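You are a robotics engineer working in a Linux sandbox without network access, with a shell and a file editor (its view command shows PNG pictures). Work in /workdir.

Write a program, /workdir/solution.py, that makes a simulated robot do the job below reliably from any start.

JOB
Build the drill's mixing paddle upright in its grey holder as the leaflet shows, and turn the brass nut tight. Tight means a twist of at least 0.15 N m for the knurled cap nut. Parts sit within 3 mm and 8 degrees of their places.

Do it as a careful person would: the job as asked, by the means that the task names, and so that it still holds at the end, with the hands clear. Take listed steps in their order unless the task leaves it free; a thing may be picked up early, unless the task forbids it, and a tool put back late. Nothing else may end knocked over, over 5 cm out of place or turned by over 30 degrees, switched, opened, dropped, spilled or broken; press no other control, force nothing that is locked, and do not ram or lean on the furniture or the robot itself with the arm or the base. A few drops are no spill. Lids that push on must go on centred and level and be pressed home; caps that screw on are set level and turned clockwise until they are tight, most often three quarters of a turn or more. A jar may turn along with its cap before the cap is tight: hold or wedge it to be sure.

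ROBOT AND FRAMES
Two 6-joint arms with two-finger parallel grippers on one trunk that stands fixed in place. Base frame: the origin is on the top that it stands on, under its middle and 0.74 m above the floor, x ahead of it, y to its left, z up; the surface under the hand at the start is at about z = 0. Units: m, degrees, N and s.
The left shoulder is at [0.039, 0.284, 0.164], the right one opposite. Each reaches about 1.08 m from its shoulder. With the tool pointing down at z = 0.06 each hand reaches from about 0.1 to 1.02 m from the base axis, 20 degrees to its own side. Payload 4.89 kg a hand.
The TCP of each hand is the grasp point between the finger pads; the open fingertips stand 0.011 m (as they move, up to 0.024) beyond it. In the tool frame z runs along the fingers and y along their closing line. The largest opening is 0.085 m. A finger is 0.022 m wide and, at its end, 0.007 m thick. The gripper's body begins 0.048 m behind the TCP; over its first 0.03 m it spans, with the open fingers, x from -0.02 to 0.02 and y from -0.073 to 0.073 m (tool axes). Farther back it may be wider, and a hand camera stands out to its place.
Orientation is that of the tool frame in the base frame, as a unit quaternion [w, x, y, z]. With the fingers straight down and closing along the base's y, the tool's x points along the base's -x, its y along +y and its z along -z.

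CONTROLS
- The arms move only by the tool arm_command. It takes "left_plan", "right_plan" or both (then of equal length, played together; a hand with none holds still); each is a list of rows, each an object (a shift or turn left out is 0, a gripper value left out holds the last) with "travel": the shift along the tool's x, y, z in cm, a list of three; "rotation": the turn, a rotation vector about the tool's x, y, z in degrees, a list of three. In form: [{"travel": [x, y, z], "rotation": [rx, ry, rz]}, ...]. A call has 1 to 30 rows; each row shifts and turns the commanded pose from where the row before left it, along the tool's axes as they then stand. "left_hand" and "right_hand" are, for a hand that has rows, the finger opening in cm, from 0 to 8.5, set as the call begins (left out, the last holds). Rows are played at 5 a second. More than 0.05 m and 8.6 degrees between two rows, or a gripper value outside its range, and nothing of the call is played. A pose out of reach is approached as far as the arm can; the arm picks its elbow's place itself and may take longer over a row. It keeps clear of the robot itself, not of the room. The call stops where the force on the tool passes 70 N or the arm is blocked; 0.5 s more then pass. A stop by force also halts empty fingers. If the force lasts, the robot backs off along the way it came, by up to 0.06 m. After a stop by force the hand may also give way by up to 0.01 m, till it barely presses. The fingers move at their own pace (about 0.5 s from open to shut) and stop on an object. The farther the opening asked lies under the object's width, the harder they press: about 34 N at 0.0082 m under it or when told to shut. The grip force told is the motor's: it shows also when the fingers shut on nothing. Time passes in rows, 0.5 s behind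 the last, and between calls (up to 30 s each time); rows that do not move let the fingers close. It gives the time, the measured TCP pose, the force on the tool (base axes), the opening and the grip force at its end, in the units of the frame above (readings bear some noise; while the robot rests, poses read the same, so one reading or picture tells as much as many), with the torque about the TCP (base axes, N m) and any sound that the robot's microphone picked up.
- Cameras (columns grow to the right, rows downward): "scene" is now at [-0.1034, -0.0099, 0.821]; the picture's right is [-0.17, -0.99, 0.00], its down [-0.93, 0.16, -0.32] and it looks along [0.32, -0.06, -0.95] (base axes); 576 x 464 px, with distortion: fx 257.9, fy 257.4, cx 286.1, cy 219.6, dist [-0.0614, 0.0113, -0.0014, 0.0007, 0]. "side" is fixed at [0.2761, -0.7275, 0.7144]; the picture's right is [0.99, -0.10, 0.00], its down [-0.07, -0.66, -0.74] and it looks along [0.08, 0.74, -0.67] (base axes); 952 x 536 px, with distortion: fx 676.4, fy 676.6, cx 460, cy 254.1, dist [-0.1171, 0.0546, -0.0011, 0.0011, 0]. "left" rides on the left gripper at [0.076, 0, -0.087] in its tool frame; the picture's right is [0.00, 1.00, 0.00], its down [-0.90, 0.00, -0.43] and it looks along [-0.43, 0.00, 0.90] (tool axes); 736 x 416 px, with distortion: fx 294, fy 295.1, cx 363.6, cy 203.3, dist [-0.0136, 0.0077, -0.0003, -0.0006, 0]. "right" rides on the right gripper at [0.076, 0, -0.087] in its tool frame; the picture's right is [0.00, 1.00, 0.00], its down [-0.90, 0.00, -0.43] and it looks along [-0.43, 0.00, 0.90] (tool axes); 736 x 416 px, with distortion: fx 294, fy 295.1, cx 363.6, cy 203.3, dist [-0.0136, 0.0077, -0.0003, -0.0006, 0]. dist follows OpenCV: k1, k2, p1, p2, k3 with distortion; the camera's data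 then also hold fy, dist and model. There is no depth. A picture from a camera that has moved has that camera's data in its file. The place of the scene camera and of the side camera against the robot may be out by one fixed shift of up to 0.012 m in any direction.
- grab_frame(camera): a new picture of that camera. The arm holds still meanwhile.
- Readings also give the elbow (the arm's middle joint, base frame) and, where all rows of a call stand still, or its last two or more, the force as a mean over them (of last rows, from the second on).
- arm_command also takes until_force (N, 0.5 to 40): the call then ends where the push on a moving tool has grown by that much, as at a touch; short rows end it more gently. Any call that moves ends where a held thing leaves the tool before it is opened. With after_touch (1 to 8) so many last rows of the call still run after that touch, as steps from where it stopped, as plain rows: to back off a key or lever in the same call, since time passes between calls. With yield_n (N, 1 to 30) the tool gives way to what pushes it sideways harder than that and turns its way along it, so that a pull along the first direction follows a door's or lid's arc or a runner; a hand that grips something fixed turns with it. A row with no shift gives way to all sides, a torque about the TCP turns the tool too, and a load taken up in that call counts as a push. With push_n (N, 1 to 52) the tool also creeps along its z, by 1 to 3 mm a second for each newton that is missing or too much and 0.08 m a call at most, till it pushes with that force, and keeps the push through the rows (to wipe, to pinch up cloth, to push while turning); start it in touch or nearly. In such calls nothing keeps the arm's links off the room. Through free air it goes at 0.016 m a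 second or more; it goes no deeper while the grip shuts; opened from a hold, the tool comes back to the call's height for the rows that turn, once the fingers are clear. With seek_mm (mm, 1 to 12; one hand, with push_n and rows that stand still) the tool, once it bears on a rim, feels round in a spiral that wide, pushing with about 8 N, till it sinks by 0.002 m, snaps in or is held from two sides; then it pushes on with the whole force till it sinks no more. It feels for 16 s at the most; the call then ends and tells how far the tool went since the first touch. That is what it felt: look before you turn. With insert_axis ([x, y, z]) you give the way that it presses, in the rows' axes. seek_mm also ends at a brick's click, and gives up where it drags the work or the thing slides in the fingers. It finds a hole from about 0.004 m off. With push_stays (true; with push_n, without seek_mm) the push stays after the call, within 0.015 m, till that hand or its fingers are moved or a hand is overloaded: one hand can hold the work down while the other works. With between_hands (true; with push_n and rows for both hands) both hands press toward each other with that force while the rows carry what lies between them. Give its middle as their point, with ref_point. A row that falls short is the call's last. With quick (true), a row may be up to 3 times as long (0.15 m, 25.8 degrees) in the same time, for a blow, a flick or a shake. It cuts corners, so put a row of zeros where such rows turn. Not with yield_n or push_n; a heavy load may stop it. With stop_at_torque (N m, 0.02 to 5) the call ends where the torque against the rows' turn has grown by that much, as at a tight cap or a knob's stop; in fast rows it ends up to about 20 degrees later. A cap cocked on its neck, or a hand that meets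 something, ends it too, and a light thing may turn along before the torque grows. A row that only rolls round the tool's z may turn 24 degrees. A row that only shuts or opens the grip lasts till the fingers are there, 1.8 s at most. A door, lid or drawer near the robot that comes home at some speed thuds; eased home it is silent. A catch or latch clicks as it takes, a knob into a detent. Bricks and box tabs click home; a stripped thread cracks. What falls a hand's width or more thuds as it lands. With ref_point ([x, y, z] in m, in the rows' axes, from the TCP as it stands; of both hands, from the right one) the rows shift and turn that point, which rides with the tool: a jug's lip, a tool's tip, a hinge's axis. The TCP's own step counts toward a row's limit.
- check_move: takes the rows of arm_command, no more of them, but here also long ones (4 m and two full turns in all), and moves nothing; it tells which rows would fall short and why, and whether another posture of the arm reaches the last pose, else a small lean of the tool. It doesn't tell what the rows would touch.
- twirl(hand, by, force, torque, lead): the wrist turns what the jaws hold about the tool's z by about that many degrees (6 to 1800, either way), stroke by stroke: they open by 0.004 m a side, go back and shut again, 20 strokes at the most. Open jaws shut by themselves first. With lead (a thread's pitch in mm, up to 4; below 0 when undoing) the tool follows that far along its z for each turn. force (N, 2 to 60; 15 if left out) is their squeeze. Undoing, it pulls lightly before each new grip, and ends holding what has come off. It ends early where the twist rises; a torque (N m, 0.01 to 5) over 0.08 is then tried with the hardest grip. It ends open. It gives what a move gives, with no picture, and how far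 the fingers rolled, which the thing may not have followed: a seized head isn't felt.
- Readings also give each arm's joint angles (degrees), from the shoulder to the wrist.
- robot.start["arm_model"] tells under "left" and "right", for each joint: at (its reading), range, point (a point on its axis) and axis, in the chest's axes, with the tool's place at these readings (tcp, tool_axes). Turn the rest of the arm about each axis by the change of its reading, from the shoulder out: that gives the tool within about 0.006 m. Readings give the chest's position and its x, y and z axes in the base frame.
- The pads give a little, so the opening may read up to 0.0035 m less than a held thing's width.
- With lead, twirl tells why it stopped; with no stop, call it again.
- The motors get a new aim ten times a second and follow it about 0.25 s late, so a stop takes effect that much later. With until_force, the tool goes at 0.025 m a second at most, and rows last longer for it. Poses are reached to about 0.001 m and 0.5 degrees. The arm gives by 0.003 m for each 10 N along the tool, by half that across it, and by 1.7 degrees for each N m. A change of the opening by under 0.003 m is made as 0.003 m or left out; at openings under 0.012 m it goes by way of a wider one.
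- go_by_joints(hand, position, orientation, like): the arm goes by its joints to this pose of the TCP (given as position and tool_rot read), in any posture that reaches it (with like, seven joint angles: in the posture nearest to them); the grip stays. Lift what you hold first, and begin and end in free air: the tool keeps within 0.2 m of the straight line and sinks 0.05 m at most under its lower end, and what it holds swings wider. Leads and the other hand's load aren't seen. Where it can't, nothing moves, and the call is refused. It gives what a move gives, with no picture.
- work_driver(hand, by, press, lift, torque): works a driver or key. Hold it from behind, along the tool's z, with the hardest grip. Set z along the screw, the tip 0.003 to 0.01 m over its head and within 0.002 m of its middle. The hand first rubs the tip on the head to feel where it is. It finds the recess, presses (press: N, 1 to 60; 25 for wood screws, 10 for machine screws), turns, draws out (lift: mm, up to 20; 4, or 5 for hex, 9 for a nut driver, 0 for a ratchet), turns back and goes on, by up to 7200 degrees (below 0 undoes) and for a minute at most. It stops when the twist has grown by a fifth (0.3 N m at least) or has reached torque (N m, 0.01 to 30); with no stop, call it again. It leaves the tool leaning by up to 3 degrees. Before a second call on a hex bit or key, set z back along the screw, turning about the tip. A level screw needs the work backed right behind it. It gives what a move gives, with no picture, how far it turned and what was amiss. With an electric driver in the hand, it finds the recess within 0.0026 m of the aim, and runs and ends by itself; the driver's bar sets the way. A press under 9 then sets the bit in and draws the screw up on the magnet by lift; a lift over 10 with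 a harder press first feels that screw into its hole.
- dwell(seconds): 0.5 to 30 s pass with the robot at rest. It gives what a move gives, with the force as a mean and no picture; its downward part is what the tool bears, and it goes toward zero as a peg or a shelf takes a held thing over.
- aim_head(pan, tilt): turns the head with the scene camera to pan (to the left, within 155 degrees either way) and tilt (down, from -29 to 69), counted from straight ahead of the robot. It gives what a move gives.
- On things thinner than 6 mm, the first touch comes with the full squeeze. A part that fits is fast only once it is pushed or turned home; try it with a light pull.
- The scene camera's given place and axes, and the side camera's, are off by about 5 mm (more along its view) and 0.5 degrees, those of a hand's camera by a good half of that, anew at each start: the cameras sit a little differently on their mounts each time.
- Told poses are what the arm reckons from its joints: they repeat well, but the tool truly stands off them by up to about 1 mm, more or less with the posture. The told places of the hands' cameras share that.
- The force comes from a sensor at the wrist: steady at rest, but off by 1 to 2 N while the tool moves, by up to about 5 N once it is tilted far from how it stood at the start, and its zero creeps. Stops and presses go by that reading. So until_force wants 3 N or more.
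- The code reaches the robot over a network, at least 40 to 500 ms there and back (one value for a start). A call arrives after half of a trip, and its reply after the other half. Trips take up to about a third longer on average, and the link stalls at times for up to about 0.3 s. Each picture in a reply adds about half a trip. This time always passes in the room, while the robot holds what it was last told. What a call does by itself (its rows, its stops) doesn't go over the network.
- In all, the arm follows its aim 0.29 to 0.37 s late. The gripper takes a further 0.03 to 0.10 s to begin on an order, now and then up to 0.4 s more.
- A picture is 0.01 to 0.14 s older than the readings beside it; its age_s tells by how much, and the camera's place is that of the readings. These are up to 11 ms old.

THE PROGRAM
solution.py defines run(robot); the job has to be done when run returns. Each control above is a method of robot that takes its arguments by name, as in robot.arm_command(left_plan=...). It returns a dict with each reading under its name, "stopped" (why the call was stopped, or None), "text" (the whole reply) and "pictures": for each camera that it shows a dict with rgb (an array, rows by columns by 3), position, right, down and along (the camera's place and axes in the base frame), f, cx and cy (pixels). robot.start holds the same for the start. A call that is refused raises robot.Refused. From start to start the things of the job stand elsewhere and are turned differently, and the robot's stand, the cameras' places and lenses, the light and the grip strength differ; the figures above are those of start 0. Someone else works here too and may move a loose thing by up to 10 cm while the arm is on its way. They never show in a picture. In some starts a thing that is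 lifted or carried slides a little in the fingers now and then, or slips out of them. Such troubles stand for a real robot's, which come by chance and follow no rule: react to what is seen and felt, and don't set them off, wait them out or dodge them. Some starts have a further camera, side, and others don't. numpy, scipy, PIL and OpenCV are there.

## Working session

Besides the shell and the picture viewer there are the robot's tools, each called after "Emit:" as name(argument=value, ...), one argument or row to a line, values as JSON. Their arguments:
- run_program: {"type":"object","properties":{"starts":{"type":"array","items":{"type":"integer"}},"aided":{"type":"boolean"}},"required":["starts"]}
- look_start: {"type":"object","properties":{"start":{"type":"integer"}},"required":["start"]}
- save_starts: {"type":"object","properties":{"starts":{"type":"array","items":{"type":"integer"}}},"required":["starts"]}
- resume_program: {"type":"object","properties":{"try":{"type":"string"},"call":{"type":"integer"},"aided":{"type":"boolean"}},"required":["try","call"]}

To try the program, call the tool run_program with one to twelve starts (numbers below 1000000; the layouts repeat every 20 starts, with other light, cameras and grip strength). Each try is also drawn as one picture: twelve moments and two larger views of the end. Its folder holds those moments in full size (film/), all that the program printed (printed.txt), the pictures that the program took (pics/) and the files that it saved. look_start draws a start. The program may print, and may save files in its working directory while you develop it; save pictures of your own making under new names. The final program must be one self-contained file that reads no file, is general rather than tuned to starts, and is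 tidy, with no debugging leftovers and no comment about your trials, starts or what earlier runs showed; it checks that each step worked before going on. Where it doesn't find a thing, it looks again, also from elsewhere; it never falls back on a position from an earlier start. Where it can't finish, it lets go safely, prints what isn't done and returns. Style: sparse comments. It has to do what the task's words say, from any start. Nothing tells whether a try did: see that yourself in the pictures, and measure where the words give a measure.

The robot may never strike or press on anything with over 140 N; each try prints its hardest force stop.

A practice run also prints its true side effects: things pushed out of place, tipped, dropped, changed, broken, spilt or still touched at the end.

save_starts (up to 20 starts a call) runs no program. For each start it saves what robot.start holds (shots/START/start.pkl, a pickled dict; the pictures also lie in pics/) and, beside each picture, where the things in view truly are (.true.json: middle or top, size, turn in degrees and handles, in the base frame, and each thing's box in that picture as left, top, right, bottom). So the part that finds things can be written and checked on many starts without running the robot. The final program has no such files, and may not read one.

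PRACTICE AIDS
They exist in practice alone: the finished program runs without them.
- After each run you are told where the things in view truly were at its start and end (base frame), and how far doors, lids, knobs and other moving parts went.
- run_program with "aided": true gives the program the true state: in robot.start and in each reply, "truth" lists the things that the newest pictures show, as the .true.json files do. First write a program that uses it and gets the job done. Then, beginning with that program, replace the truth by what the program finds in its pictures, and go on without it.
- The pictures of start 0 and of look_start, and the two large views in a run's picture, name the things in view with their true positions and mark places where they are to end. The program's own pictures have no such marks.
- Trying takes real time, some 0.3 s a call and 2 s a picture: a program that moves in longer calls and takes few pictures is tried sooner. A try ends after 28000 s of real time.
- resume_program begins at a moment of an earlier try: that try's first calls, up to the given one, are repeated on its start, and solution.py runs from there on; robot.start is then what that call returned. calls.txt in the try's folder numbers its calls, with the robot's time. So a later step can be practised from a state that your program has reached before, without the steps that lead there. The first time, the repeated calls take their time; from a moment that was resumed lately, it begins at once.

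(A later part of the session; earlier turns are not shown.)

```bash
cd /workdir && cat src/d_find.py
```

```text
# ---------------------------------------------------------------- finding things

CELL = 2 * MM
GROUND = np.stack(np.meshgrid(np.arange(-0.05, 0.52, CELL), np.arange(-0.5, 0.5, CELL), indexing='ij'), -1)
COARSE_TO_FINE = (8, 6, 4, 3, 2, 1.5, 1.5)
CONVINCING = 0.4


def ramp(values, zero, one):
    return np.clip((values - zero) / (one - zero), 0, 1).astype(np.float32)


def usual_tint(views, points):
    pixels = [view.project(points) for view in views]
    return np.median(np.vstack([sample(view.tint, at)[sample(view.clear, at) > 0.99]
                                for view, at in zip(views, pixels)]), 0)


def thin_things(view, morphology):
    disc = cv2.getStructuringElement(cv2.MORPH_ELLIPSE, (13, 13))
    return ramp(cv2.morphologyEx(view.tint[..., 2], morphology, disc), 0.06, 0.3)


def likeness(part, view, white):
    """How well each pixel has the part's colour; white is the tint of the grey board."""
    red, blue, light = np.moveaxis(view.tint - white, 2, 0)
    if part is SHAFT:
        return np.maximum(thin_things(view, cv2.MORPH_TOPHAT), thin_things(view, cv2.MORPH_BLACKHAT))
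    if part in (GUARD, NUT):
        return ramp(blue, -0.45, -0.6) * ramp(red, 0.5, 0.4)
    if part is PROPELLER:
        return ramp(red, 0.3, 0.45) * ramp(blue, -0.5, -0.3)
    if part is TURBINE:
        return ramp(blue - red, 0.15, 0.35)
    if part is LONG_SPACER:
        return ramp(np.hypot(red, blue), 0.4, 0.25) * ramp(light, -0.55, -0.9)
    return ramp(np.hypot(red, blue), 0.3, 0.2) * ramp(light, -1.2, -0.8)


def overhead(views, images, z, hidden=()):
    """The mean of the views' images on the level z, as a map over GROUND."""
    points = np.dstack([GROUND, np.full(GROUND.shape[:2], z)])
    total, count = 0, 0
    for view, image in zip(views, images):
        pixels, clear = view.project(points), view.clear * (1 - view.cover(hidden))
        total, count = total + sample(image * clear, pixels), count + sample(clear, pixels)
    return (total / (count + 0.5)).astype(np.float32)


def blobs(image, inner, outer):
    band = outer & ~inner
    return cv2.filter2D(image, -1, inner / inner.sum() - band / band.sum(), borderType=cv2.BORDER_CONSTANT)


def round_blobs(image, radius):
    span = np.arange(-32, 33) * CELL
    distance = np.hypot(span, span[:, None])
    return blobs(image, distance < 0.9 * radius, distance < radius + 0.014)


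def peaks(scores, count, apart):
    scores = scores.copy()
    for _ in range(count):
        cell = np.unravel_index(scores.argmax(), scores.shape)
        yield cell
        scores[norm(GROUND - GROUND[cell], axis=2) < apart] = -np.inf


def rectangles(image, inner, outer, yaws, count):
    """Poses at which a map is full in the inner rectangle and empty round it; both are (xs, ys) in mm."""
    half = int(norm(np.abs(outer).max(1)) * MM / CELL)
    span = np.arange(-half, half + 1) * CELL / MM
    cells = box(span, span, (0,)).reshape(len(span), -1, 3)
    scores = []
    for yaw in yaws:
        local = apply(spin(-yaw), cells)[..., :2]
        masks = [((local > np.min(sides, 1)) & (local < np.max(sides, 1))).all(2) for sides in (inner, outer)]
        scores.append(blobs(image, *masks))
    return [shift(*GROUND[cell]) @ spin(yaws[np.argmax([score[cell] for score in scores])])
            for cell in peaks(np.max(scores, 0), count, 0.04)]


def sweep(shape, frames, views, heights=(0,)):
    """Slides each pose about by up to a centimetre; gives them back at their best places, the best first."""
    steps = np.arange(-10, 10.1, 1.5)
    shifts, scored = box(steps, steps, heights) * MM, []
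    for frame in frames:
        hits, count = np.zeros(len(shifts)), 20
        for view in views:
            points, _, normals = view.outline(shape, frame)
            every = slice(None, None, len(points) // 60 + 1)
            pixels = view.project(points[every] + shifts[:, None])
            contrast = (view.contrast(pixels, normals[every]) / (sample(view.level, pixels) + 1)) ** 2
            hits, count = hits + (contrast / (contrast + EDGE_LEVEL ** 2)).sum(1), count + pixels.shape[1]
        scored.append((hits.max() / count, shift(*shifts[hits.argmax()]) @ frame))
    return [frame for _, frame in sorted(scored, key=lambda entry: -entry[0])]


def nearest(views, spot, count):
    """The views that show a place best."""
    return sorted(views, key=lambda view: -sample(view.clear, view.project(spot[None, :3, 3]))[0]
                  / norm((view.camera - spot)[:3, 3]))[:count]


def best_fit(shape, frames, views, slack, reaches=COARSE_TO_FINE, **options):
    fits = [refine([Fit(shape, frame, slack, **options)], views, reaches) for frame in frames]
    return max(fits, key=lambda fit: fit.support)


def centred(tool, frame):
    """The part's pose as the closing pads leave it: its axis in the plane midway between them."""
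    held = inv(tool) @ frame
    lean = np.cross(held[:3, 2], held[:3, 2] * (1, 0, 1))
    held[:3, :3] = pose(turn=np.degrees(lean))[:3, :3] @ held[:3, :3]
    held[1, 3] = 0
    return tool @ held


def fit_held(part, frame, view):
    """Between the pads a part can slide, pitch and twist, but not move along their closing line."""
    pivot = frame @ spin(yaw_of(inv(frame) @ view.tool @ DOWN)) @ shift(z=part.height - part.bite / 2)
    twists, play = (range(-24, 25, 12), 15) if part in BLADED else ([0], 0.1)
    twisted = [frame @ spin(twist) for twist in twists]
    slipped = [start @ shift(z=slip) for start in twisted for slip in np.arange(0, -part.bite, -0.004)]
    steady = best_fit(part.shape, twisted, [view], (0.5, 0.4, 0.5, 0.2, 0.7, play), (4, 3, 2, 1.5), pivot=pivot)
    slid = best_fit(part.shape, slipped, [view], (3, 0.4, 3, 0.2, 5, play), pivot=pivot)
    return steady if steady.support > 0.93 * slid.support else slid


class Scene:
    """Where everything was last seen."""

    def __init__(self, views, mount):
        self.where, self.built = {}, []
        self.table = usual_tint(views, filled((0, 330), (-450, 450), (0, 0), 10))
        low = self.off_colour(views, 0.004)
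        [frame] = rectangles(low, ((-100, 100), (-140, 140)), ((-115, 115), (-155, 155)), range(0, 180, 3), 1)
        board = best_fit(BOARD, [frame, frame @ spin(180)], views, ON_TABLE)
        frames = rectangles(low, ((0, 30), (-210, 210)), ((-20, 30), (-260, 260)), range(-45, 46, 2), 1)
        leaflet = best_fit(LEAFLET, frames, views, ON_TABLE)
        holder = self.search_holder(views)
        refine([board, holder], views, COARSE_TO_FINE, mount)
        if board.support < 0.3 or leaflet.support < 0.2 or holder.support < 0.5:
            raise Failure('the board, the leaflet or the holder was not found')
        self.board, self.leaflet, self.holder = board.frame, leaflet.frame, holder.frame
        self.white = usual_tint(views, apply(self.board, filled((-90, 90), (-130, 130), (8, 8), 10)))
        self.where[SHAFT] = self.board @ IN_STAND
        for part in (GUARD, TURBINE, PROPELLER, NUT, LONG_SPACER, SHORT_SPACER):
            self.search(part, views)

    def off_colour(self, views, z):
        return overhead(views, [ramp(norm(view.tint[..., :2] - self.table[:2], axis=2), 0.12, 0.25)
                                for view in views], z)

    def things(self, *but):
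        fixed = [(LEAFLET, self.leaflet), (HOLDER, self.holder), (STAND, self.board)]
        return fixed + [(part.shape, frame) for part, frame in self.where.items() if part not in but]

    def furniture(self, *but):
        return [body for shape, frame in self.things(*but) for body in shape.solids.placed(frame)]

    def bodies(self, *but):
        """Everything that the hand has to keep clear of above the table and the board."""
        return self.furniture(*but) + ROBOT.solids.bodies + PEGS.solids.placed(self.board)

    def floor(self):
        return [np.array([[0.0, 0, 1, 0]]), *PLATE.solids.placed(self.board)]

    def levels(self, frame, radius):
        """The heights of the table, board, holder or guard disc on a ring round the frame."""
        bodies = PLATE.solids.placed(self.board) + STAND.solids.placed(self.board) + HOLDER.solids.placed(self.holder)
        bodies += GUARD.shape.solids.placed(self.where[GUARD])[1:] if GUARD in self.built else []
        return np.unique(Solids(bodies).tops(frame[:3, 3] + ring(radius, 0, 12)))

    # the holder and what is built in it

    def stack(self):
        bodies = [hull / MM for part in self.built if part not in BLADED
                  for hull in part.shape.hulls(shift(z=part.seat))]
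        return Shape([HOLDER.corners[0] / MM, *bodies], spacing=2.5) if bodies else HOLDER

    def search_holder(self, views):
        frames = rectangles(self.off_colour(views, 0.025), ((-50, 50), (-40, 40)), ((-70, 70), (-60, 60)),
                            range(0, 180, 5), 3)
        if GUARD in self.built:
            frames = sweep(self.stack(), [frame @ spin(yaw) for frame in frames for yaw in range(0, 180, 10)], views)
        return best_fit(self.stack(), frames[:3], views, ON_TABLE)

    def move_holder(self, frame):
        for part in self.built:
            self.where[part] = frame @ inv(self.holder) @ self.where[part]
        self.holder = frame

    def track_holder(self, views, screens=()):
        blades = [body for part in self.built if part in BLADED for body in part.shape.solids.placed(self.where[part])]
        slack = (5, 5, 0.02, 0.02, 0.02, 0.2 if GUARD in self.built else 2)
        fit = best_fit(self.stack(), [self.holder], views, slack, screens=[*screens, *blades])
        if fit.support > 0.3:
            self.move_holder(fit.frame)
        return fit.support > 0.3

    def read_label(self, views):
        """Turns the holder's frame so that its lettered face is at -y; tells whether a long face was seen well."""
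        sights = []
        for turn, view in product((0, 180), views):
            face = self.holder @ spin(turn) @ shift(y=-0.04, z=0.018)
            pixels = view.project(apply(face, box(range(-30, 31, 2), (0,), (-9, 0, 9)) * MM)).reshape(-1, 3, 2)
            eye = apply(inv(face), view.camera[:3, 3])
            below, middle, above = sample(view.tint[..., 2], pixels).mean(0)
            lettered = middle - (below + above) / 2 > 0.09
            sights.append((-eye[1] / (eye @ eye) * sample(view.clear, pixels).min(), turn + 180 * (not lettered)))
        quality, turn = max(sights)
        if quality > 0.5:
            self.holder = self.holder @ spin(turn)
        return quality > 0.5

    def fit_built(self, part, frame, views):
        fit = best_fit(part.shape, [frame @ spin(twist) for twist in ((0, -10, 10) if part.period else (0,))], views,
                       (0.5, 0.5, 4, 0.3, 0.3, 10), (6, 4, 3, 2, 1.5), screens=self.bodies(part))
        return fit.frame if fit.support > 0.36 else None

    # loose parts

    def merit(self, part, fit, views):
        """Edge support, less where the shape does not have the part's colour."""
        covers = [view.cover(part.shape.hulls(fit.frame)) * view.clear for view in views]
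        coloured = sum((cover * likeness(part, view, self.white)).sum() for cover, view in zip(covers, views))
        return fit.support * (1 if part is SHAFT else min(1, 2 * coloured / (sum(map(np.sum, covers)) + 1)))

    def sockets(self):
        return self.board @ IN_STAND, self.holder @ shift(z=SHAFT.seat)

    def socketed(self, part, frame):
        return part is SHAFT and any(norm((frame - socket)[:3, 3]) < 6 * MM for socket in self.sockets())

    def rests(self, part, frame):
        """Whether the part would lie on something there, and be sunk in nothing."""
        gap = Solids(self.floor() + self.furniture(part)).distance(apply(frame, part.shape.points)).min()
        return self.socketed(part, frame) or abs(gap) < 4 * MM

    def settled(self, part, frames, views):
        """A free fit, or an upright one where the part can stand so and that explains the pictures about as well."""
        screens = self.furniture(part)
        if self.socketed(part, frames[0]):
            return best_fit(part.shape, frames, views, (0.5, 0.5, 0.1, 1, 1, 0.1), screens=screens)
        free = best_fit(part.shape, frames, views, LOOSE, (6, 4, 3, 2, 1.5, 1.5), screens=screens)
        if part not in BLADED and is_lying(free.frame):  # a lying rod rolls into line with the pads
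            free.local = spin(np.degrees(np.arctan2(-free.frame[2, 0], free.frame[2, 1])))
        fits = [(free.support, free)]
        for z in self.levels(free.frame, 0.01) if tilt_of(free.frame) < (4 if part is SHAFT else 25) else ():
            starts = [upright(frame @ shift(z=part.height), z) for frame in (free.frame, frames[0])]
            fit = best_fit(part.shape, starts, views, ON_TABLE, (6, 4, 3, 2, 1.5), screens=screens)
            middle, hub, rim = (self.levels(fit.frame, r) for r in (2 * MM, part.hub / 2 - 2 * MM, part.radius))
            if middle.max() == z >= hub.max():
                fits.append((fit.support * (1.35 if middle.min() == rim.max() else 1.08), fit))
        return max(fits, key=lambda entry: entry[0])[1]

    def track(self, part, views):
        """Looks for the part where it was; tells whether the last view still has it there."""
        fit = self.settled(part, [self.where[part]], views)
        latest = refine([Fit(part.shape, fit.frame, ON_TABLE, screens=fit.screens)], views[-1:], (1.5,))
        found = self.merit(part, latest, views[-1:]) > (0.3 if part is SHAFT else CONVINCING)
        if found:
            self.where[part] = fit.frame
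        return found

    def votes(self, part, views, heights, open_tops=()):
        """Maps of where the views agree on the part's colour, one for each height."""
        images = [likeness(part, view, self.white) for view in views]
        if part is SHORT_SPACER:
            images = [image * thin_things(view, cv2.MORPH_TOPHAT) for image, view in zip(images, views)]
        hidden = [hull for shape, frame in self.things(part) if shape not in open_tops for hull in shape.hulls(frame)]
        return np.array([overhead(views, images, z, hidden + ROBOT.corners) for z in heights])

    def upright_guesses(self, part, views):
        if part is SHAFT:
            yield from ([socket] for socket in self.sockets())
        heights = (0.06, 0.1, 0.14, 0.18) if part is SHAFT else (0.02,)
        scores = round_blobs(self.votes(part, views, heights).mean(0), 0.006 if part is SHAFT else part.radius)
        for cell in peaks(scores, 6, 0.02):
            spot, twists = shift(*GROUND[cell]), range(0, part.period or 1, 10)
            if scores[cell] > 0.03:
                frames = [spot @ shift(z=z) @ spin(twist) for z, twist in product(self.levels(spot, 0.01), twists)]
                yield sweep(part.shape, frames, nearest(views, spot, 6))[:2]

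    def lying_shaft_guesses(self, views):
        low = self.votes(SHAFT, views, (0.01, 0.02, 0.03), {HOLDER}).mean(0)
        for spot in rectangles(low, ((-100, 100), (-6, 6)), ((-100, 100), (-20, 20)), range(0, 180, 2), 3):
            frames = [spot @ shift(along, 0, 0.012 + abs(rise) / 500) @ spin(end) @ pitch(90 + rise) @ spin(90)
                      @ shift(z=-SHAFT.height / 2)
                      for end, along, rise in product((0, 180), (-0.04, -0.02, 0, 0.02, 0.04), range(-18, 19, 3))]
            yield sweep(SHAFT.shape, frames, nearest(views, spot, 3), (-7, 0, 7))[:8]

    def fallen_guesses(self, part, views):
        heights = np.arange(0.01, 0.101, 0.01)
        open_tops = {HOLDER, GUARD.shape} - {{NUT: GUARD.shape, LONG_SPACER: HOLDER}.get(part)}
        scores = np.array([round_blobs(votes, part.radius) for votes in self.votes(part, views, heights, open_tops)])
        for cell in peaks(scores.max(0), 3, 0.02):
            spot = shift(*GROUND[cell], heights[scores[(..., *cell)].argmax()])
            frames = [spot @ spin(yaw) @ pitch(tilt) @ spin(twist - yaw * np.sign(90 - tilt)) @ shift(z=-part.height / 2)
                      for tilt in np.linspace(0, 180, 9) for twist in range(0, part.period or 1, 20)
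                      for yaw in np.linspace(0, 360, int(1 + 17 * np.sin(np.radians(tilt))), endpoint=False)]
            for flipped in (False, True):
                half = [frame for frame in frames if (tilt_of(frame) > 100) == flipped]
                yield sweep(part.shape, half, nearest(views, spot, 3), (-7, 0, 7))[:6]

    def search(self, part, views, fallen=False):
        """Looks for the part everywhere, standing and perhaps fallen over; tells whether it was found."""
        guesses, best = self.upright_guesses(part, views), (CONVINCING, None)
        if fallen:
            lying = self.lying_shaft_guesses(views) if part is SHAFT else self.fallen_guesses(part, views)
            guesses = chain(guesses, lying)
        for frames in guesses:
            fit = self.settled(part, frames, views)
            if self.rests(part, fit.frame):
                merit = self.merit(part, fit, views) * (0.8 if tilt_of(fit.frame) > 120 else 1)
                best = max(best, (merit, fit), key=lambda entry: entry[0])
            if best[0] > 0.55:
                break
        if best[1]:
            self.where[part] = best[1].frame
        return best[1] is not None

    def free_spots(self, part):
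        """Level places for the part away from the holder, those with the most room first."""
        spots = filled((130, 280), (-200, 260), (20, 20), 25)
        room = np.minimum(Solids(self.bodies()).distance(spots), norm(spots - self.holder[:3, 3], axis=1) - 0.1)
        for k in np.argsort(-room):
            levels = self.levels(shift(*spots[k]), part.radius + 5 * MM)
            if len(levels) == 1 and room[k] > part.radius:
                yield shift(*spots[k, :2], levels[0])
```

```bash
cd /workdir && sed -n 1,260p src/e_job.py
```

```text
# ---------------------------------------------------------------- planning

SURVEY = [(0.2, -0.08, 0.34, -80), (0.17, -0.17, 0.3, 0), (0.17, 0.17, 0.33, 0), (0.2, 0.17, 0.28, 90),
          (0.24, 0.1, 0.33, 180), (0.24, -0.12, 0.28, 180)]
SECOND_SURVEY = [(0.3, -0.25, 0.3, 150), (0.3, -0.25, 0.3, 30), (0.32, 0, 0.3, 0), (0.3, 0.22, 0.3, 0),
                 (0.28, 0.26, 0.3, 100), (0.3, 0.05, 0.3, 170)]
CROSSING = shift(0.26, 0, TRAVEL_Z) @ spin(MID_HEADING) @ DOWN
OPEN, SPARE = 0.085, 0.016
STEEP = 35


def cheapest(options, surcharge):
    """Yields (cost, option) pairs' options by total cost; surcharges are worked out late, and None rules one out."""
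    heap = [(cost, k, False, option) for k, (cost, option) in enumerate(options)]
    heapq.heapify(heap)
    while heap:
        cost, k, complete, option = heapq.heappop(heap)
        if complete:
            yield option
        elif (extra := surcharge(option)) is not None:
            heapq.heappush(heap, (cost + extra, k, True, option))


def crowding(tools, hand, solids):
    """A cost for passing close to things with the hand or the arm; None where they would touch."""
    gap = 0.012
    for tool in tools:
        links = right_arm_links(tool)
        if links is None:
            return None
        gap = min(gap, solids.distance(apply(tool, hand)).min(), (solids.distance(links[0]) - links[1]).min())
        if gap < 1.5 * MM:
            return None
    return 0.25 * ((0.012 - gap) / MM) ** 2


def heading_cost(tool, now):
    heading = yaw_of(tool @ DOWN)
    return 0.04 * abs(wrap(heading - MID_HEADING)) + 0.02 * abs(wrap(heading - yaw_of(now @ DOWN)))


def raised(tool):
    return at_height(tool, max(tool[2, 3], TRAVEL_Z))


def plumb(tool):
    return upright(tool @ DOWN, tool[2, 3]) @ DOWN


def grips(part, frame):
    """Tool poses in the part's frame, with costs: the fingers close across the hub and may lean about that line."""
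    ends = [np.eye(4)] + [shift(z=part.height) @ DOWN] * (part in SPACERS)
    headings = range(30, 360, 60) if part is SHAFT else range(0, 360, 10)
    leans, depths = range(-48, 49, 8), [(0, part.bite, 8), (14, 0.7 * part.bite, 8), (10, part.bite + 6 * MM, 0)]
    if is_lying(frame):
        leans, depths = range(-88, 89, 8), [(0, part.bite, 5), (8, 0.7 * part.bite, 5), (20, part.bite, 2)]
    for end, heading, lean, (cost, bite, reach) in product(ends, headings, leans, depths):
        level = part.height - bite + (reach * np.cos(np.radians(lean)) + 11 * abs(np.sin(np.radians(lean)))) * MM
        grip = spin(heading) @ shift(z=level) @ pitch(lean) @ DOWN @ shift(z=reach * MM - FINGERTIP)
        slant = slant_of(frame @ end @ grip)
        if slant < 52 and (reach or lean):
            camera_below = lean < -48
            yield cost + 0.5 * abs(lean) + 0.3 * slant + 30 * camera_below, (end, grip)


def rough_grips(part, frame):
    """A small fallen part can be taken any way round, which is good enough to bring it into the open."""
    if part in (SHORT_SPACER, NUT) and tilt_of(frame) > 45:
        middle = inv(frame) @ shift(*apply(frame, UP * part.height / 2))
        for heading, lean in product(range(0, 360, 15), range(-32, 33, 8)):
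            reach = (6 - 11 * abs(np.sin(np.radians(lean)))) * MM
            yield 120 + abs(lean), (np.eye(4), middle @ spin(heading) @ pitch(lean) @ DOWN @ shift(z=reach - FINGERTIP))


def stances(part, grip):
    """Poses on a level, with costs, from which a part so held settles upright or, failing that, on its side."""
    lean, limit = slant_of(grip), np.degrees(np.arctan2(part.hub, part.height)) - 5
    hinge = np.cross(UP, grip[:3, 2])
    for tilt in [*np.arange(0, np.clip(lean - STEEP, 1, limit), 4), 90]:
        frame = pose(turn=tilt * hinge / (norm(hinge) + 1e-9))
        frame[2, 3] = -apply(frame, part.shape.points)[:, 2].min()
        cost = 0.3 * tilt + 60 * is_lying(frame) + max(0, lean - tilt - 44)
        yield from ((cost, spin(turn) @ frame) for turn in range(0, 360, 15))


def approach(tool):
    """From afar, near and just clear to the grip; the last leg is plumb, to clear pegs and sockets."""
    clear = shift(z=0.045 if tool[2, 3] > 0.12 else 0.018) @ tool
    near = clear @ shift(z=-0.04)
    return [raised(near), near, clear, tool]


# ---------------------------------------------------------------- the job

class Job:
    def __init__(self, robot):
        self.robot, self.arm = robot, Arm(robot, 'right')
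        self.mount, self.scene = np.eye(4), None
        self.held = self.in_hand = self.taken_from = None
        self.blocked, self.tight = [], False

    def run(self):
        self.park_left_arm()
        self.survey()
        self.make_room()
        for part in PARTS:
            self.build_in(part)
        self.tighten()
        self.square_up()

    # looking

    def look(self):
        picture = self.robot.grab_frame(camera='right')['pictures']['right']
        return View(picture, self.arm.tool, self.arm.read('opening'), self.mount)

    def route(self, *goals):
        """A way over everything to the goals, if the arm can follow one."""
        start, end = raised(self.arm.aim), raised(goals[0])
        first, last = ([plumb(tool)] if slant_of(tool) > STEEP else [] for tool in (start, end))
        for detour in ([], [CROSSING]):
            way = [start, *first, *detour, *last, end, *goals]
            if self.arm.reaches(*way):
                return way
        return None

    def travel(self, goal):
        if not (way := self.route(goal)):
            raise Failure('the arm finds no way')
        self.arm.go(*way)

    def tour(self, stops):
        for x, y, z, heading in stops:
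            if way := self.route(shift(x, y, z) @ spin(heading) @ DOWN):
                self.arm.go(*way, opening=OPEN)
                yield self.look()

    def look_at(self, point, distance, headings):
        """A view of a point from the side that the first reachable heading gives."""
        hand, solids = hand_points(OPEN), Solids(self.scene.bodies())
        for heading in headings:
            tool = shift(*point[:2], 0.275) @ spin(heading) @ DOWN @ shift(x=distance)
            if crowding([tool], hand, solids) == 0 and (way := self.route(tool)):
                self.arm.go(*way)
                return self.look()
        raise Failure('no place to look from')

    def look_at_stack(self, turn=0):
        heading = yaw_of(self.arm.aim @ DOWN) + turn
        return self.look_at(self.scene.holder[:3, 3], 0.05, heading + np.array([0, 40, -40, 90, -90, 140, -140, 180]))

    def park_left_arm(self):
        left = Arm(self.robot, 'left')
        arc = [shift(*LEFT_BASE[:2]) @ spin(-swing) @ shift(0.36, -0.134, CEILING) @ DOWN
               for swing in np.linspace(left.read('joint angles')[0], -140, 16)]
        left.go(at_height(left.aim, CEILING), *arc, arc[-1] @ shift(x=-0.26))

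    def survey(self):
        self.arm.go(at_height(self.arm.aim, CEILING))
        views = list(self.tour(SURVEY))
        try:
            self.scene = Scene(views, self.mount)
        except Failure:
            views += self.tour(SECOND_SURVEY)
            self.scene = Scene(views, self.mount)
        self.read_label(views)

    def read_label(self, views):
        for turn in (90, -90):
            if self.scene.read_label(views):
                return
            headings = yaw_of(self.scene.holder) + turn + np.array([0, 25, -25, 180])
            views = [self.look_at(self.scene.holder[:3, 3], 0.1, headings)]
        self.scene.read_label(views)

    def find_holder(self):
        views = list(self.tour(SURVEY))
        if self.scene.track_holder(views):
            return
        fit = self.scene.search_holder(views)
        if fit.support < 0.35:
            raise Failure('the holder was not found again')
        turn = 180 * (abs(yaw_of(inv(self.scene.holder) @ fit.frame)) > 90)
        self.scene.move_holder(fit.frame @ spin(turn))

    def find(self, part):
        self.scene.where.pop(part, None)
        for stops in (SURVEY, SECOND_SURVEY):
            if self.scene.search(part, list(self.tour(stops)), fallen=True):
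                return
        raise Failure(f'the {part.name} was not found')

    def steady(self, part, views, tolerance):
        """Adds a look to the views of the part and updates its place; tells whether it has stayed put."""
        before = self.scene.where[part]
        views[:] = *views[-2:], self.look()
        if self.scene.track(part, views):
            return not differ(before, self.scene.where[part], tolerance, 10)
        del views[:-1], self.scene.where[part]
        self.scene.search(part, views)
        return False

    # picking up and putting down

    def free_grips(self, part, frame, bodies):
        """The grips that keep clear of the bodies, the handiest first."""
        hand, others = hand_points(part.hub + SPARE), Solids(bodies)
        fingers = np.vstack([points[points[:, 2] > -0.015] for points in (hand, hand_points(part.hub))])
        close = Solids(self.scene.floor() + part.shape.solids.placed(frame)[1:])

        def surcharge(option):
            way = approach(frame @ option[0] @ option[1])
            if not all(differ(way[-1], tool, 0.008, 25) for tool in self.blocked):
                return None
            if min(close.distance(apply(way[-1], points)).min() for points in (fingers, hand)) < 1 * MM:
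                return None
            return crowding([*way[:0:-1], *between(way[1], way[0], 0.07, 90)], hand, others)

        return cheapest([(cost + heading_cost(frame @ end @ grip, self.arm.aim), (end, grip))
                         for cost, (end, grip) in chain(grips(part, frame), rough_grips(part, frame))], surcharge)

    def plan_pick(self, part):
        frame = self.scene.where[part]
        for end, grip in islice(self.free_grips(part, frame, self.scene.bodies(part)), 25):
            if way := self.route(*approach(frame @ end @ grip)):
                self.scene.where[part] = frame @ end
                return grip, way[:-3]
        del self.scene.where[part]
        raise Failure(f'the {part.name} cannot be reached')

    def reach_for(self, part):
        """Brings the open fingers round the part, looking twice on the way; gives the grip."""
        views = []
        for _ in range(8):
            if part not in self.scene.where:
                views = []
                self.find(part)
            grip, way = self.plan_pick(part)
            self.arm.go(*way, opening=part.hub + SPARE)
            if not self.steady(part, views, 12 * MM):
                continue
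            self.arm.go(*approach(self.scene.where[part] @ grip)[:2])
            if not self.steady(part, views, 3 * MM):
                continue
            _, near, clear, tool = approach(self.scene.where[part] @ grip)
            if self.arm.move(clear, tool, step=0.005, until_force=6):
                return grip
            self.blocked.append(tool)
            self.arm.go(clear, near, step=0.02)
        raise Failure(f'the fingers did not get round the {part.name}')

    def pick(self, part):
        grip = self.reach_for(part)
        frame = self.scene.where[part]
        way = approach(frame @ grip)
        self.arm.fingers(0)
        if not (self.arm.laden if slant_of(grip) > 50 else self.arm.holds(part)):
            self.arm.fingers(part.hub + SPARE)
            self.arm.go(*way[-2::-1], step=0.02)
```

```bash
cd /workdir && sed -n 260,503p src/e_job.py
```

```text
            self.arm.go(*way[-2::-1], step=0.02)
            raise Failure(f'the fingers missed the {part.name}')
        self.held, self.in_hand = part, inv(self.arm.tool) @ centred(self.arm.tool, frame)
        self.taken_from = self.scene.where.pop(part)
        self.arm.go(way[2], step=0.008)
        self.arm.go(way[1], way[0])

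    def plan_delivery(self, targets, lift, but=()):
        """The handiest of the (cost, pose) targets to which the held part can be lowered from lift above."""
        hand, solids = hand_points(self.held.hub + SPARE), Solids(self.scene.floor() + self.scene.bodies(*but))

        def tools(frame):
            return [shift(z=z) @ frame @ inv(self.in_hand) for z in (lift, lift / 2, 0.005)]

        options = [(cost + heading_cost(frame @ inv(self.in_hand), self.arm.aim), frame) for cost, frame in targets]
        for frame in islice(cheapest(options, lambda frame: crowding(tools(frame), hand, solids)), 25):
            if self.route(*tools(frame)):
                return frame
        raise Failure(f'there is no way to deliver the {self.held.name}')

    def let_go(self):
        self.arm.fingers(self.held.hub + SPARE - 2 * MM)
        self.held = None
        self.arm.go(shift(z=0.02) @ self.arm.aim, step=0.01)
        self.arm.go(raised(self.arm.aim))

    def put_down(self):
        """Stands the held part on a free spot, or the shaft back in its stand."""
        part, scene = self.held, self.scene
        if part is SHAFT:
            targets = [(0, scene.board @ IN_STAND @ spin(turn)) for turn in range(0, 360, 60)]
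        else:
            spots = enumerate(islice(scene.free_spots(part), 20))
            targets = [(0.5 * rank + cost, spot @ stance)
                       for (rank, spot), (cost, stance) in product(spots, stances(part, inv(self.in_hand)))]
        frame = self.plan_delivery([*targets, (200, self.taken_from)], 0.1)
        above = shift(z=0.1) @ frame @ inv(self.in_hand)
        self.travel(raised(above))
        if self.arm.move(above, until_force=6):
            self.arm.move(shift(z=-0.105) @ above, step=0.004, until_force=4)
        scene.where[part] = frame if part is SHAFT or is_lying(frame) else upright(frame, scene.levels(frame, 0).max())
        self.let_go()

    def free_hand(self):
        if self.held and self.arm.laden:
            self.arm.go(raised(self.arm.aim), step=0.015)
            self.put_down()
        self.held = None
        self.arm.go(raised(self.arm.aim), step=0.02)

    def make_room(self):
        """Moves aside the parts that the growing paddle would put out of the hand's reach."""
        scene, paddle = self.scene, []
        for count, part in enumerate(PARTS, 1):
            bodies = scene.bodies(*PARTS[:count]) + paddle
            if part in scene.where and not any(self.free_grips(part, scene.where[part], bodies)):
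                with suppress(Failure):
                    self.pick(part)
                self.free_hand()
            paddle += part.shape.solids.placed(scene.holder @ shift(z=part.seat))

    # building

    def build_in(self, part):
        for tries_left in range(6, -1, -1):
            try:
                self.pick(part)
                return self.thread(part)
            except Failure as failure:
                if not tries_left:
                    raise
                print(f'{part.name}: {failure}; trying again')
                self.free_hand()
                if part not in self.scene.where and self.seated(part):
                    return

    def check_grip(self, part, view):
        fit = fit_held(part, self.arm.tool @ self.in_hand, view)
        if not self.arm.laden or fit.support < 0.28:
            raise Failure('it is not in the fingers as it was taken')
        self.in_hand = inv(self.arm.tool) @ fit.frame

    def aim_at_stack(self, part, above):
        """Checks the grip and the holder's place from beside it, where the held part does not hide it."""
        scene, arm = self.scene, self.arm
        load = np.vstack([hand_points(part.hub), apply(self.in_hand, part.shape.points)])
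        ahead = spin(yaw_of(above @ DOWN))
        asides = [shift(*apply(ahead, np.array([0.07, side, 0]))) @ above for side in (-0.07, 0.07)]
        for aside in sorted(asides, key=lambda aside: norm(aside[:2, 3] - arm.aim[:2, 3])):
            if crowding([aside], load, Solids(scene.bodies())) == 0 and (way := self.route(aside)):
                arm.go(*way)
                view = self.look()
                self.check_grip(part, view)
                if not scene.track_holder([view], part.shape.solids.placed(arm.tool @ self.in_hand)):
                    self.put_down()
                    self.find_holder()
                    raise Failure('the holder was not where it had been')
                return

    def thread(self, part):
        scene, arm = self.scene, self.arm
        hover = (HOLDER_TOP if part is SHAFT else SHAFT_TOP) + 0.025

        def best_turn():
            target = scene.holder @ shift(z=self.lowest(part))
            targets = [(0, target @ spin(turn)) for turn in range(0, 360, part.period or 15)]
            return inv(target) @ self.plan_delivery(targets, hover - target[2, 3], but=[SHAFT])

        def tool_for(turn, z):
            return scene.holder @ turn @ shift(z=z) @ inv(self.in_hand)

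        if slant_of(self.in_hand) < STEEP:
            self.aim_at_stack(part, raised(tool_for(best_turn(), hover)))
        elif part is not SHAFT:
            raise Failure('it has to be stood up and taken from above')
        turn = best_turn()
        self.travel(tool_for(turn, hover))
        for twist in (0, 0, 6, -6, 12, -12, 22, -22) if part.period else (0, 0, 0):
            self.check_grip(part, self.look())
            arm.settle(tool_for(turn @ spin(twist), hover - 0.01))
            if self.lower_nut() if part is NUT else self.lower(part):
                self.let_go()
                if not self.seated(part):
                    raise Failure('it is not on its seat')
                return
            arm.go(shift(z=hover - self.foot()) @ arm.aim, step=0.01)
        raise Failure('it does not go on')

    def foot(self):
        return (self.arm.tool @ self.in_hand)[2, 3]

    def lowest(self, part):
        """How far down the hand can take the part before the stud meets the palm; it slides the rest."""
        if part is SHAFT:
            return part.seat
        grip_point = apply(inv(self.in_hand), UP * (FINGERTIP - 8 * MM))[2]
        return max(part.seat, SHAFT_TOP - PALM - 12 * MM - grip_point)

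    def touch_down(self, z):
        self.arm.move(shift(z=z - self.foot()) @ self.arm.aim, step=0.004, until_force=4)
        if not self.arm.laden:
            raise Failure('it left the fingers')

    def feel_round(self):
        aim = self.arm.aim
        self.arm.move(aim, aim, push_n=10, seek_mm=4, insert_axis=(-aim[2, :3]).tolist())

    def lower(self, part):
        """Lowers the held part by touch, feeling round where it catches; tells whether it is well engaged."""
        lowest = self.lowest(part)
        for seeks_left in (2, 1, 0):
            self.touch_down(lowest - 0.003 * (lowest == part.seat))
            if self.foot() < lowest + 0.005 or not seeks_left:
                return self.foot() < (HOLDER_TOP - 0.015 if part is SHAFT else SHAFT_TOP - 0.022)
            self.feel_round()

    def lower_nut(self):
        """The nut has caught the thread if a light pull brings the paddle's weight along."""
        alone = self.arm.weigh()
        for seeks_left in (1, 0):
            self.touch_down(NUT.seat - 0.003)
            self.arm.go(shift(z=0.005) @ self.arm.aim, step=0.003)
            caught = self.arm.weigh() > alone + 1.2
            self.touch_down(NUT.seat - 0.003)
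            if caught or not seeks_left:
                return caught
            self.feel_round()

    def seated(self, part):
        """Looks at the part's seat. The nut may still be loose on its stud; blades may sit on the wrong flats."""
        scene, height = self.scene, part.seat + 5 * MM * (part is NUT)
        for turn in (0, 90):
            views = [self.look_at_stack(turn)]
            for twist in range(0, part.period or 1, 60):
                found = scene.fit_built(part, scene.holder @ spin(twist) @ shift(z=height), views)
                if found is not None and abs(found[2, 3] - height) < 3 * MM:
                    yaw = yaw_of(inv(scene.holder) @ found)
                    scene.where[part] = scene.holder @ spin(yaw) @ shift(z=height)
                    if part is PROPELLER and abs(wrap(yaw, part.period)) > 30:
                        return False
                    scene.built.append(part)
                    scene.track_holder(views)
                    return True
        return False

    def grip_nut(self):
        """Brings the open fingers plumb round the nut on its stud."""
        grip = shift(z=NUT.height - NUT.bite + 3 * MM) @ DOWN @ shift(z=-FINGERTIP)
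        for heading in (MID_HEADING, MID_HEADING - 50, MID_HEADING + 50):
            tool = shift(*self.scene.where[NUT][:3, 3]) @ spin(heading) @ grip
            if way := self.route(shift(z=0.03) @ tool, tool):
                self.arm.go(*way[:-1], opening=NUT.hub + SPARE)
                self.arm.settle(shift(z=0.02) @ tool)
                if self.arm.move(tool, step=0.004, until_force=5):
                    return
        raise Failure('the fingers did not get round the nut')

    def tighten(self):
        self.grip_nut()
        for _ in range(8):
            if 'rose to the torque' in self.arm.twirl(by=720, force=15, torque=0.25, lead=0.8):
                break
        else:
            raise Failure('the nut did not get tight')
        self.arm.go(raised(self.arm.aim), step=0.02)
        self.scene.where[NUT] = at_height(self.scene.where[NUT], NUT.seat)
        self.tight = True

    def inspect(self):
        """Checks the top parts' heights; gives the blades' turn against the holder."""
        views, twists = [self.look_at_stack(), self.look_at_stack(80)], []
        self.scene.track_holder(views)
        for part in (NUT, PROPELLER, TURBINE):
            found = self.scene.fit_built(part, self.scene.where[part], views)
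            if found is None or abs(found[2, 3] - part.seat) > 3 * MM:
                raise Failure(f'the {part.name} is not seen on its seat')
            twists.append(wrap(yaw_of(inv(self.scene.holder) @ found), 60))
        return np.mean(twists[1:])

    def square_up(self):
        """Tightening turns the paddle to the end of its play in the socket; this eases it back to the middle."""
        for _ in range(3):
            twist = self.inspect()
            if abs(twist) < 3.5:
                return
            self.grip_nut()
            self.arm.fingers(NUT.hub - 4 * MM)
            self.arm.move(self.arm.aim @ spin(twist), turn=1, stop_at_torque=0.06)
            self.arm.fingers(NUT.hub + SPARE)
            self.arm.go(raised(self.arm.aim), step=0.02)


def run(robot):
    job = Job(robot)
    try:
        job.run()
        print('The paddle is built and its nut is tight.')
    except Failure as failure:
        left = [part.name for part in PARTS if not job.scene or part not in job.scene.built]
        print(f'Stopped: {failure}. Not done:', ', '.join(left + ['tightening the nut'] * (not job.tight)))
        try:
            job.free_hand()
        except Failure:
            pass
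```

```bash
cd /workdir && cat src/t_dev.py src/t_drop.py src/t_six.py src/t_shaft.py ed.py ev.py dr.sh dev.py t25.py; ls; ls runs 2>/dev/null | tail
```

```text
# ---- dev harness
import pickle, builtins, time, traceback
np.set_printoptions(suppress=True, precision=1, linewidth=220)
LOG = open('log.txt', 'w'); TRUTH = {}; LOOKS = []; JOB = []
TRUE = {'shaft': 'paddle shaft', 'splash guard': 'splash guard', 'long spacer': 'long spacer', 'turbine': 'six-blade turbine', 'short spacer': 'short spacer', 'propeller': 'three-blade propeller', 'cap nut': 'knurled cap nut'}
def log(*a): builtins.print(*a, file=LOG, flush=True)
def print(*a): log('PRINT', *a); builtins.print(*a)
def fr(f): return '%s tilt %.1f yaw %.1f' % (f[:3, 3] * 1000, tilt_of(f), yaw_of(f))
def tr(part):
    t = TRUTH.get(TRUE[part.name])
    return 'true c %s yaw %s tilt %s' % (np.array(t['centre']) * 1000, t['yaw'], t['tilt']) if t else ''
def pf(part, f): return 'c %s yaw %.1f tilt %.1f' % (apply(f, UP * part.height / 2) * 1000, yaw_of(f), tilt_of(f))
class Spy:
    def __init__(s, robot): s.r = robot; s.start = robot.start; s.Refused = robot.Refused; s.n = 0
    def __getattr__(s, name):
        def call(**kw):
            s.n += 1; r = getattr(s.r, name)(**kw)
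            for t in r.get('truth') or []: TRUTH[t['name']] = t
            extra = [l for l in r['text'].split('\n') if not l.startswith(('t:', 'left', 'right', 'chest', 'head', 'truth'))]
            if name == 'check_move':
                if 'every row is in reach' not in r['text']: log('   #%d check' % s.n, r['text'][:260].replace('\n', ' '))
            elif name == 'grab_frame':
                a = JOB[0].arm; LOOKS.append(dict(tag=traceback.extract_stack()[-3].name, truth=r.get('truth'), tool=a.tool, opening=a.read('opening'), mount=JOB[0].mount.copy(), call=s.n)); pickle.dump(LOOKS, open('log.pkl', 'wb'))
                log('   #%d look %d' % (s.n, len(LOOKS) - 1))
            else:
                w, x, y, z = r['right_tool_rot']; f = pose(r['right_position'], Rotation.from_quat([x, y, z, w]).as_rotvec(degrees=True))
                log('   #%d t%.0f' % (s.n, r['t']), name if name != 'arm_command' else '', {k: v for k, v in kw.items() if 'plan' not in k and k != 'insert_axis'} or '', fr(f @ DOWN), 'F', r['right_wrist_force'], 'M', r['right_moment'], 'op', r['right_opening'], ' '.join(extra)[:200])
            return r
        return call
def spy(cls, name, after):
    old = getattr(cls, name)
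    def new(s, *a, **k):
        try: out = old(s, *a, **k)
        except Failure as e: log(name, 'FAILED', e); raise
        log(name, after(s, out, *a, **k)); return out
    setattr(cls, name, new)
spy(Scene, 'track', lambda s, o, p, v: '%s %s %s | %s' % (p.name, o, pf(p, s.where[p]), tr(p)))
spy(Scene, 'search', lambda s, o, p, v, fallen=False: '%s %s %s %s | %s' % (p.name, 'fallen' * fallen, o, pf(p, s.where[p]) if p in s.where else '', tr(p)))
spy(Scene, 'track_holder', lambda s, o, *a: '%s %s | %s' % (o, fr(s.holder), TRUTH.get('paddle holder', {}).get('centre')))
spy(Scene, 'fit_built', lambda s, o, p, f, v: '%s %s | %s' % (p.name, o is not None and pf(p, o), tr(p)))
spy(Job, 'check_grip', lambda s, o, p, v: '%s | %s' % (pf(p, s.arm.tool @ s.in_hand), tr(p)))
spy(Job, 'plan_pick', lambda s, o, p: '== %s lean %.0f z %.1f' % (p.name, tilt_of(o[0] @ DOWN), o[0][2, 3] * 1000))
spy(Job, 'inspect', lambda s, o: '%.1f | %s' % (o, [(k, t['yaw']) for k, t in TRUTH.items() if k in ('paddle holder', 'paddle shaft', 'six-blade turbine', 'three-blade propeller', 'knurled cap nut')]))
spy(Arm, 'weigh', lambda s, o: '%.2f' % o)
_fit_held = fit_held
def fit_held(part, frame, view):
    f = _fit_held(part, frame, view); d = inv(frame) @ f.frame
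    log('  held support %.2f %s shift %s turn %s' % (f.support, 'slid' if f.slack[0] > 0.002 else 'steady', ((apply(f.frame, UP * part.height) - apply(frame, UP * part.height)) @ view.tool[:3, :3]) * 1000, turn_of(d))); return f
_init = Job.__init__
def init(s, robot): _init(s, robot); JOB.append(s)
Job.__init__ = init
_run = run
def run(robot):
    try: _run(Spy(robot))
    except Exception: log(traceback.format_exc()); print(traceback.format_exc()[-300:])

# ---- forced drops (dev only)
RNG = []; DROPPED = set(); DROP_PARTS = PARTS; DROP_P = 1.0
_go = Arm.go
def go(s, *goals, **k):
    job = JOB[0]
    if not RNG: RNG.append(np.random.default_rng(int(abs(s.robot.start['pictures']['right']['rgb'].astype(int).sum()))))
    rng = RNG[0]
    if s is job.arm and job.held in DROP_PARTS and job.held not in DROPPED and traceback.extract_stack()[-2].name in ('aim_at_stack',) and rng.random() < 0.9:
        frames = [s.aim]
        for g in goals: frames += between(frames[-1], g, 0.045, 8)
        part = job.held; DROPPED.add(part); n = rng.integers(max(1, len(frames) // 3), max(2, len(frames) - 2, len(frames) // 3 + 1))
        _go(s, *frames[1:n + 1]); at = s.tool @ job.in_hand
        s.move(*(frames[n + 1:n + 4] or [s.aim]), s.aim, opening=part.hub + 0.006); s.move(s.aim, s.aim, s.aim, s.aim); s.fingers(0)
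        log('DROP', part.name, 'from', pf(part, at), 'holder', job.scene.holder[:2, 3] * 1000)
        raise Failure('forced drop')
    return _go(s, *goals, **k)
Arm.go = go
DROP_PARTS = [LONG_SPACER, SHORT_SPACER, NUT, PROPELLER]
def no_twirl(s):
    s.park_left_arm(); s.survey()
    for part in PARTS: s.build_in(part)
Job.run = no_twirl
DROP_PARTS = [SHAFT]
def short(s):
    s.park_left_arm(); s.survey(); s.build_in(SHAFT)
Job.run = short
def sub(p,*pairs):
    p='src/'+p; s=open(p).read()
    for a,b in pairs:
        assert s.count(a)==1,(p,s.count(a),a); s=s.replace(a,b)
    open(p,'w').write(s)
def block(p,a,b,new):
    p='src/'+p; s=open(p).read(); i=s.index(a); j=s.index(b,i) if b else len(s); open(p,'w').write(s[:i]+new+s[j:])
import sys,glob,re
for d in sorted(glob.glob('runs/%s_start*'%sys.argv[1]),key=lambda d:int(d.split('start')[1])):
    L=open(d+'/log.txt').read().split('\n'); out=[]; part=None; t0=None; op=None; last=''
    for l in L:
        if l.startswith('plan_pick =='): part=l.split('== ')[1].split(' lean')[0]
        m=re.match(r'   #(\d+) t(\d+) .*?\[(.*?)\] tilt.* op ([\d.]+)',l)
        if m:
            t=int(m[2]); o=float(m[4])
            if "'right_hand': 0}" in l: t0=t; op=o; p0=m[3]
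            elif 'right_hand' in l or 'twirl' in l: t0=None
            elif t0 is not None and (abs(o-op)>0.0015 or 'left the tool' in l): out.append('GRIP %s #%s +%ds op %.1f->%.1f from [%s] at [%s] %s'%(part,m[1],t-t0,op*1e3,o*1e3,p0,m[3],'thud'*('thud' in l))); op=o
            if 'seek_mm' in l: out.append('seek %s #%s'%(part,m[1]))
        m=re.match(r'  held support (\S+) (\w+) shift \[(.*?)\] turn \[(.*?)\]',l)
        if m:
            s=[abs(float(x)) for x in m[3].split()]; r=[abs(float(x)) for x in m[4].split()]
            if max(s)>3 or max(r)>5 or float(m[1])<0.4: out.append('slid %s %s [%s] [%s]'%(part,m[1],m[3],m[4]))
        if 'leant on' in l or 'passed its limit' in l or l.startswith(('weigh','DROP','search')) and not (l.startswith('search') and part is None): out.append(l[:150] if l[0]!=' ' else 'HIT '+l[:90])
        if l.startswith('PRINT') and 'is tight' not in l: out.append(l[6:120])
        if re.match(r'track [a-z ]+ False',l): out.append(l[:6]+part+' lost')
    print(d.split('_')[1]+':','\n    '.join(out))
for d in runs/$1_*; do echo $d; grep -h "^DROP\|^search.*fallen\|leant\|passed its limit\|plan_pick.*lean [3-9][0-9]" $d/log.txt | sed 's/yaw [-0-9.]* //g; s/holder.*//' | cut -c1-120 | uniq; done
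import data, time
src=''.join(open('src/'+f).read() for f in ('a_geom.py','b_arm.py','c_fit.py'))
import os
if os.path.exists('src/d_find.py'): src+=open('src/d_find.py').read()
exec(src)
from vt import tile
np.set_printoptions(suppress=True,precision=2,linewidth=200)
TRUE = {'shaft': 'paddle shaft', 'splash guard': 'splash guard', 'long spacer': 'long spacer', 'turbine': 'six-blade turbine', 'short spacer': 'short spacer', 'propeller': 'three-blade propeller', 'cap nut': 'knurled cap nut'}
def true(T,part):
    t=T[TRUE[part.name]]; f=pose((*t['centre'][:2],t['centre'][2]-part.height/2),(0,0,t['yaw']))
    return f@shift(x=-0.0033) if part is PROPELLER else f
def fixtures(L):
    T={}
    for l in L[:6]: T.update(l['T'])
    t=T['paddle holder']; h=pose((*t['centre'][:2],0),(0,0,t['yaw']))
    t=T['paddle leaflet']; lf=pose((*t['centre'][:2],0),(0,0,t['yaw']+90))@shift(x=-0.0965)
    return T,h,shift(0.17,T['paddle shaft']['centre'][1]+0.105),lf
def view(l,mount): return View(data.pic(l['file']),l['tool'],l['opening'],mount)
def draw(v,items,centre=None,half=40,zoom=6,gamma=0.6,dots=True):
    im=data_rgb(v)
    if centre is None: c=np.array([368,208]); hw,hh=368,208
    else: c=v.project(np.array(centre)); hw=hh=half
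    o=c-(hw,hh); M=np.array([[zoom,0,-zoom*o[0]],[0,zoom,-zoom*o[1]]],float)
    out=cv2.warpAffine(im,M,(int(2*hw*zoom),int(2*hh*zoom)),flags=cv2.INTER_CUBIC)
    out=(np.clip(out/255,0,1)**gamma*255).astype(np.uint8)
    for shape,frame in items if dots else ():
        _,px,_=v.outline(shape,frame)
        for p in (px-o)*zoom: cv2.circle(out,(int(round(p[0])),int(round(p[1]))),1,(0,255,0),-1)
    return out
def data_rgb(v): return v.rgb
def layout(k):
    import json,glob
    T={}
    for f in glob.glob(f'shots/{k}/pics/*.true.json'):
        d=json.load(open(f))
        for t in (d if isinstance(d,list) else d['things']): T[t['name']]=t
    T,h,b,lf=fixtures([{'T':T}])
    s=Scene.__new__(Scene); s.holder,s.board,s.leaflet=h,b,lf; s.where={p:true(T,p) for p in PARTS}; s.built=[]
    s.where[SHAFT]=b@IN_STAND
    return s
from dev import *
import sys
from PIL import Image
def tours(L):
    idx=[i for i,l in enumerate(L) if l['tag']=='tour']; out=[]
    for i in idx:
        if out and out[-1][-1]==i-1 and len(out[-1])<6: out[-1].append(i)
        else: out.append([i])
    return out
def scene_at(d,n):
    L=data.run(d); T=tours(L); m=np.eye(4)
    v0=[view(L[i],m) for i in T[0]]; s=Scene(v0,m); s.read_label(v0)
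    return L,s,[view(L[i],m) for i in T[n]],{k:t for i in T[n] for k,t in L[i]['T'].items()}
def test(d,n,part,built=0):
    L,s,V,T=scene_at(d,n)
    for p in PARTS[:built]: s.where[p]=s.holder@shift(z=p.seat); s.built.append(p)
    s.where.pop(part,None); old=Scene.merit; ms=[]
    def merit(self,p,f,v): m=old(self,p,f,v); ms.append('%.2f@%s/%.0f'%(m,(apply(f.frame,UP*p.height/2)*1000).round(),tilt_of(f.frame))); return m
    Scene.merit=merit; t=time.time(); a=None; b=s.search(part,V,True); Scene.merit=old
    tr=T.get(TRUE[part.name]); print(d,part.name,a,b,'%.0fs'%(time.time()-t),'true',tr and (tr['centre'],tr['tilt']),'\n   ',' '.join(ms),flush=True)
    if part in s.where:
        c=apply(s.where[part],UP*part.height/2); v=min(V,key=lambda v:norm(v.project(c)-(368,130)))
        return draw(v,[(part.shape,s.where[part])],c,half=120 if part is SHAFT else 60,zoom=2 if part is SHAFT else 4)
if __name__=='__main__':
    cases=[('runs/016_start16',1,SHAFT,0),('runs/015_start8',1,SHAFT,0),('runs/016_start11',1,SHAFT,0),('runs/016_start13',1,TURBINE,3),('runs/016_start14',1,GUARD,1),('runs/016_start15',2,SHORT_SPACER,4)]
    ims=[test(*c) for c in cases]; tile([i for i in ims if i is not None],3,'v/a.png')
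__pycache__
base_x.py
data.py
dev.py
dr.sh
e1.py
e2.py
e3.py
e4.py
e5.py
e6.py
e7.py
e8.py
ed.py
ev.py
kin_x.py
mk.sh
mont.py
mounts.pkl
pics
runs
shots
solution.py
src
src_017
src_018
start0
t1.py
t10.py
t11.py
t12.py
t13.py
t14.py
t15.py
t16.py
t17.py
t18.py
t19.py
t2.py
t20.py
t21.py
t22.py
t23.py
t24.py
t25.py
t26.py
t27.py
t28.py
t29.py
t3.py
t30.py
t4.py
t5.py
t6.py
t7.py
t8.py
t9.py
v
vt.py
023_start10
023_start12
023_start3
023_start4
023_start7
024_start12
024_start13
024_start3
024_start4
024_start9
```

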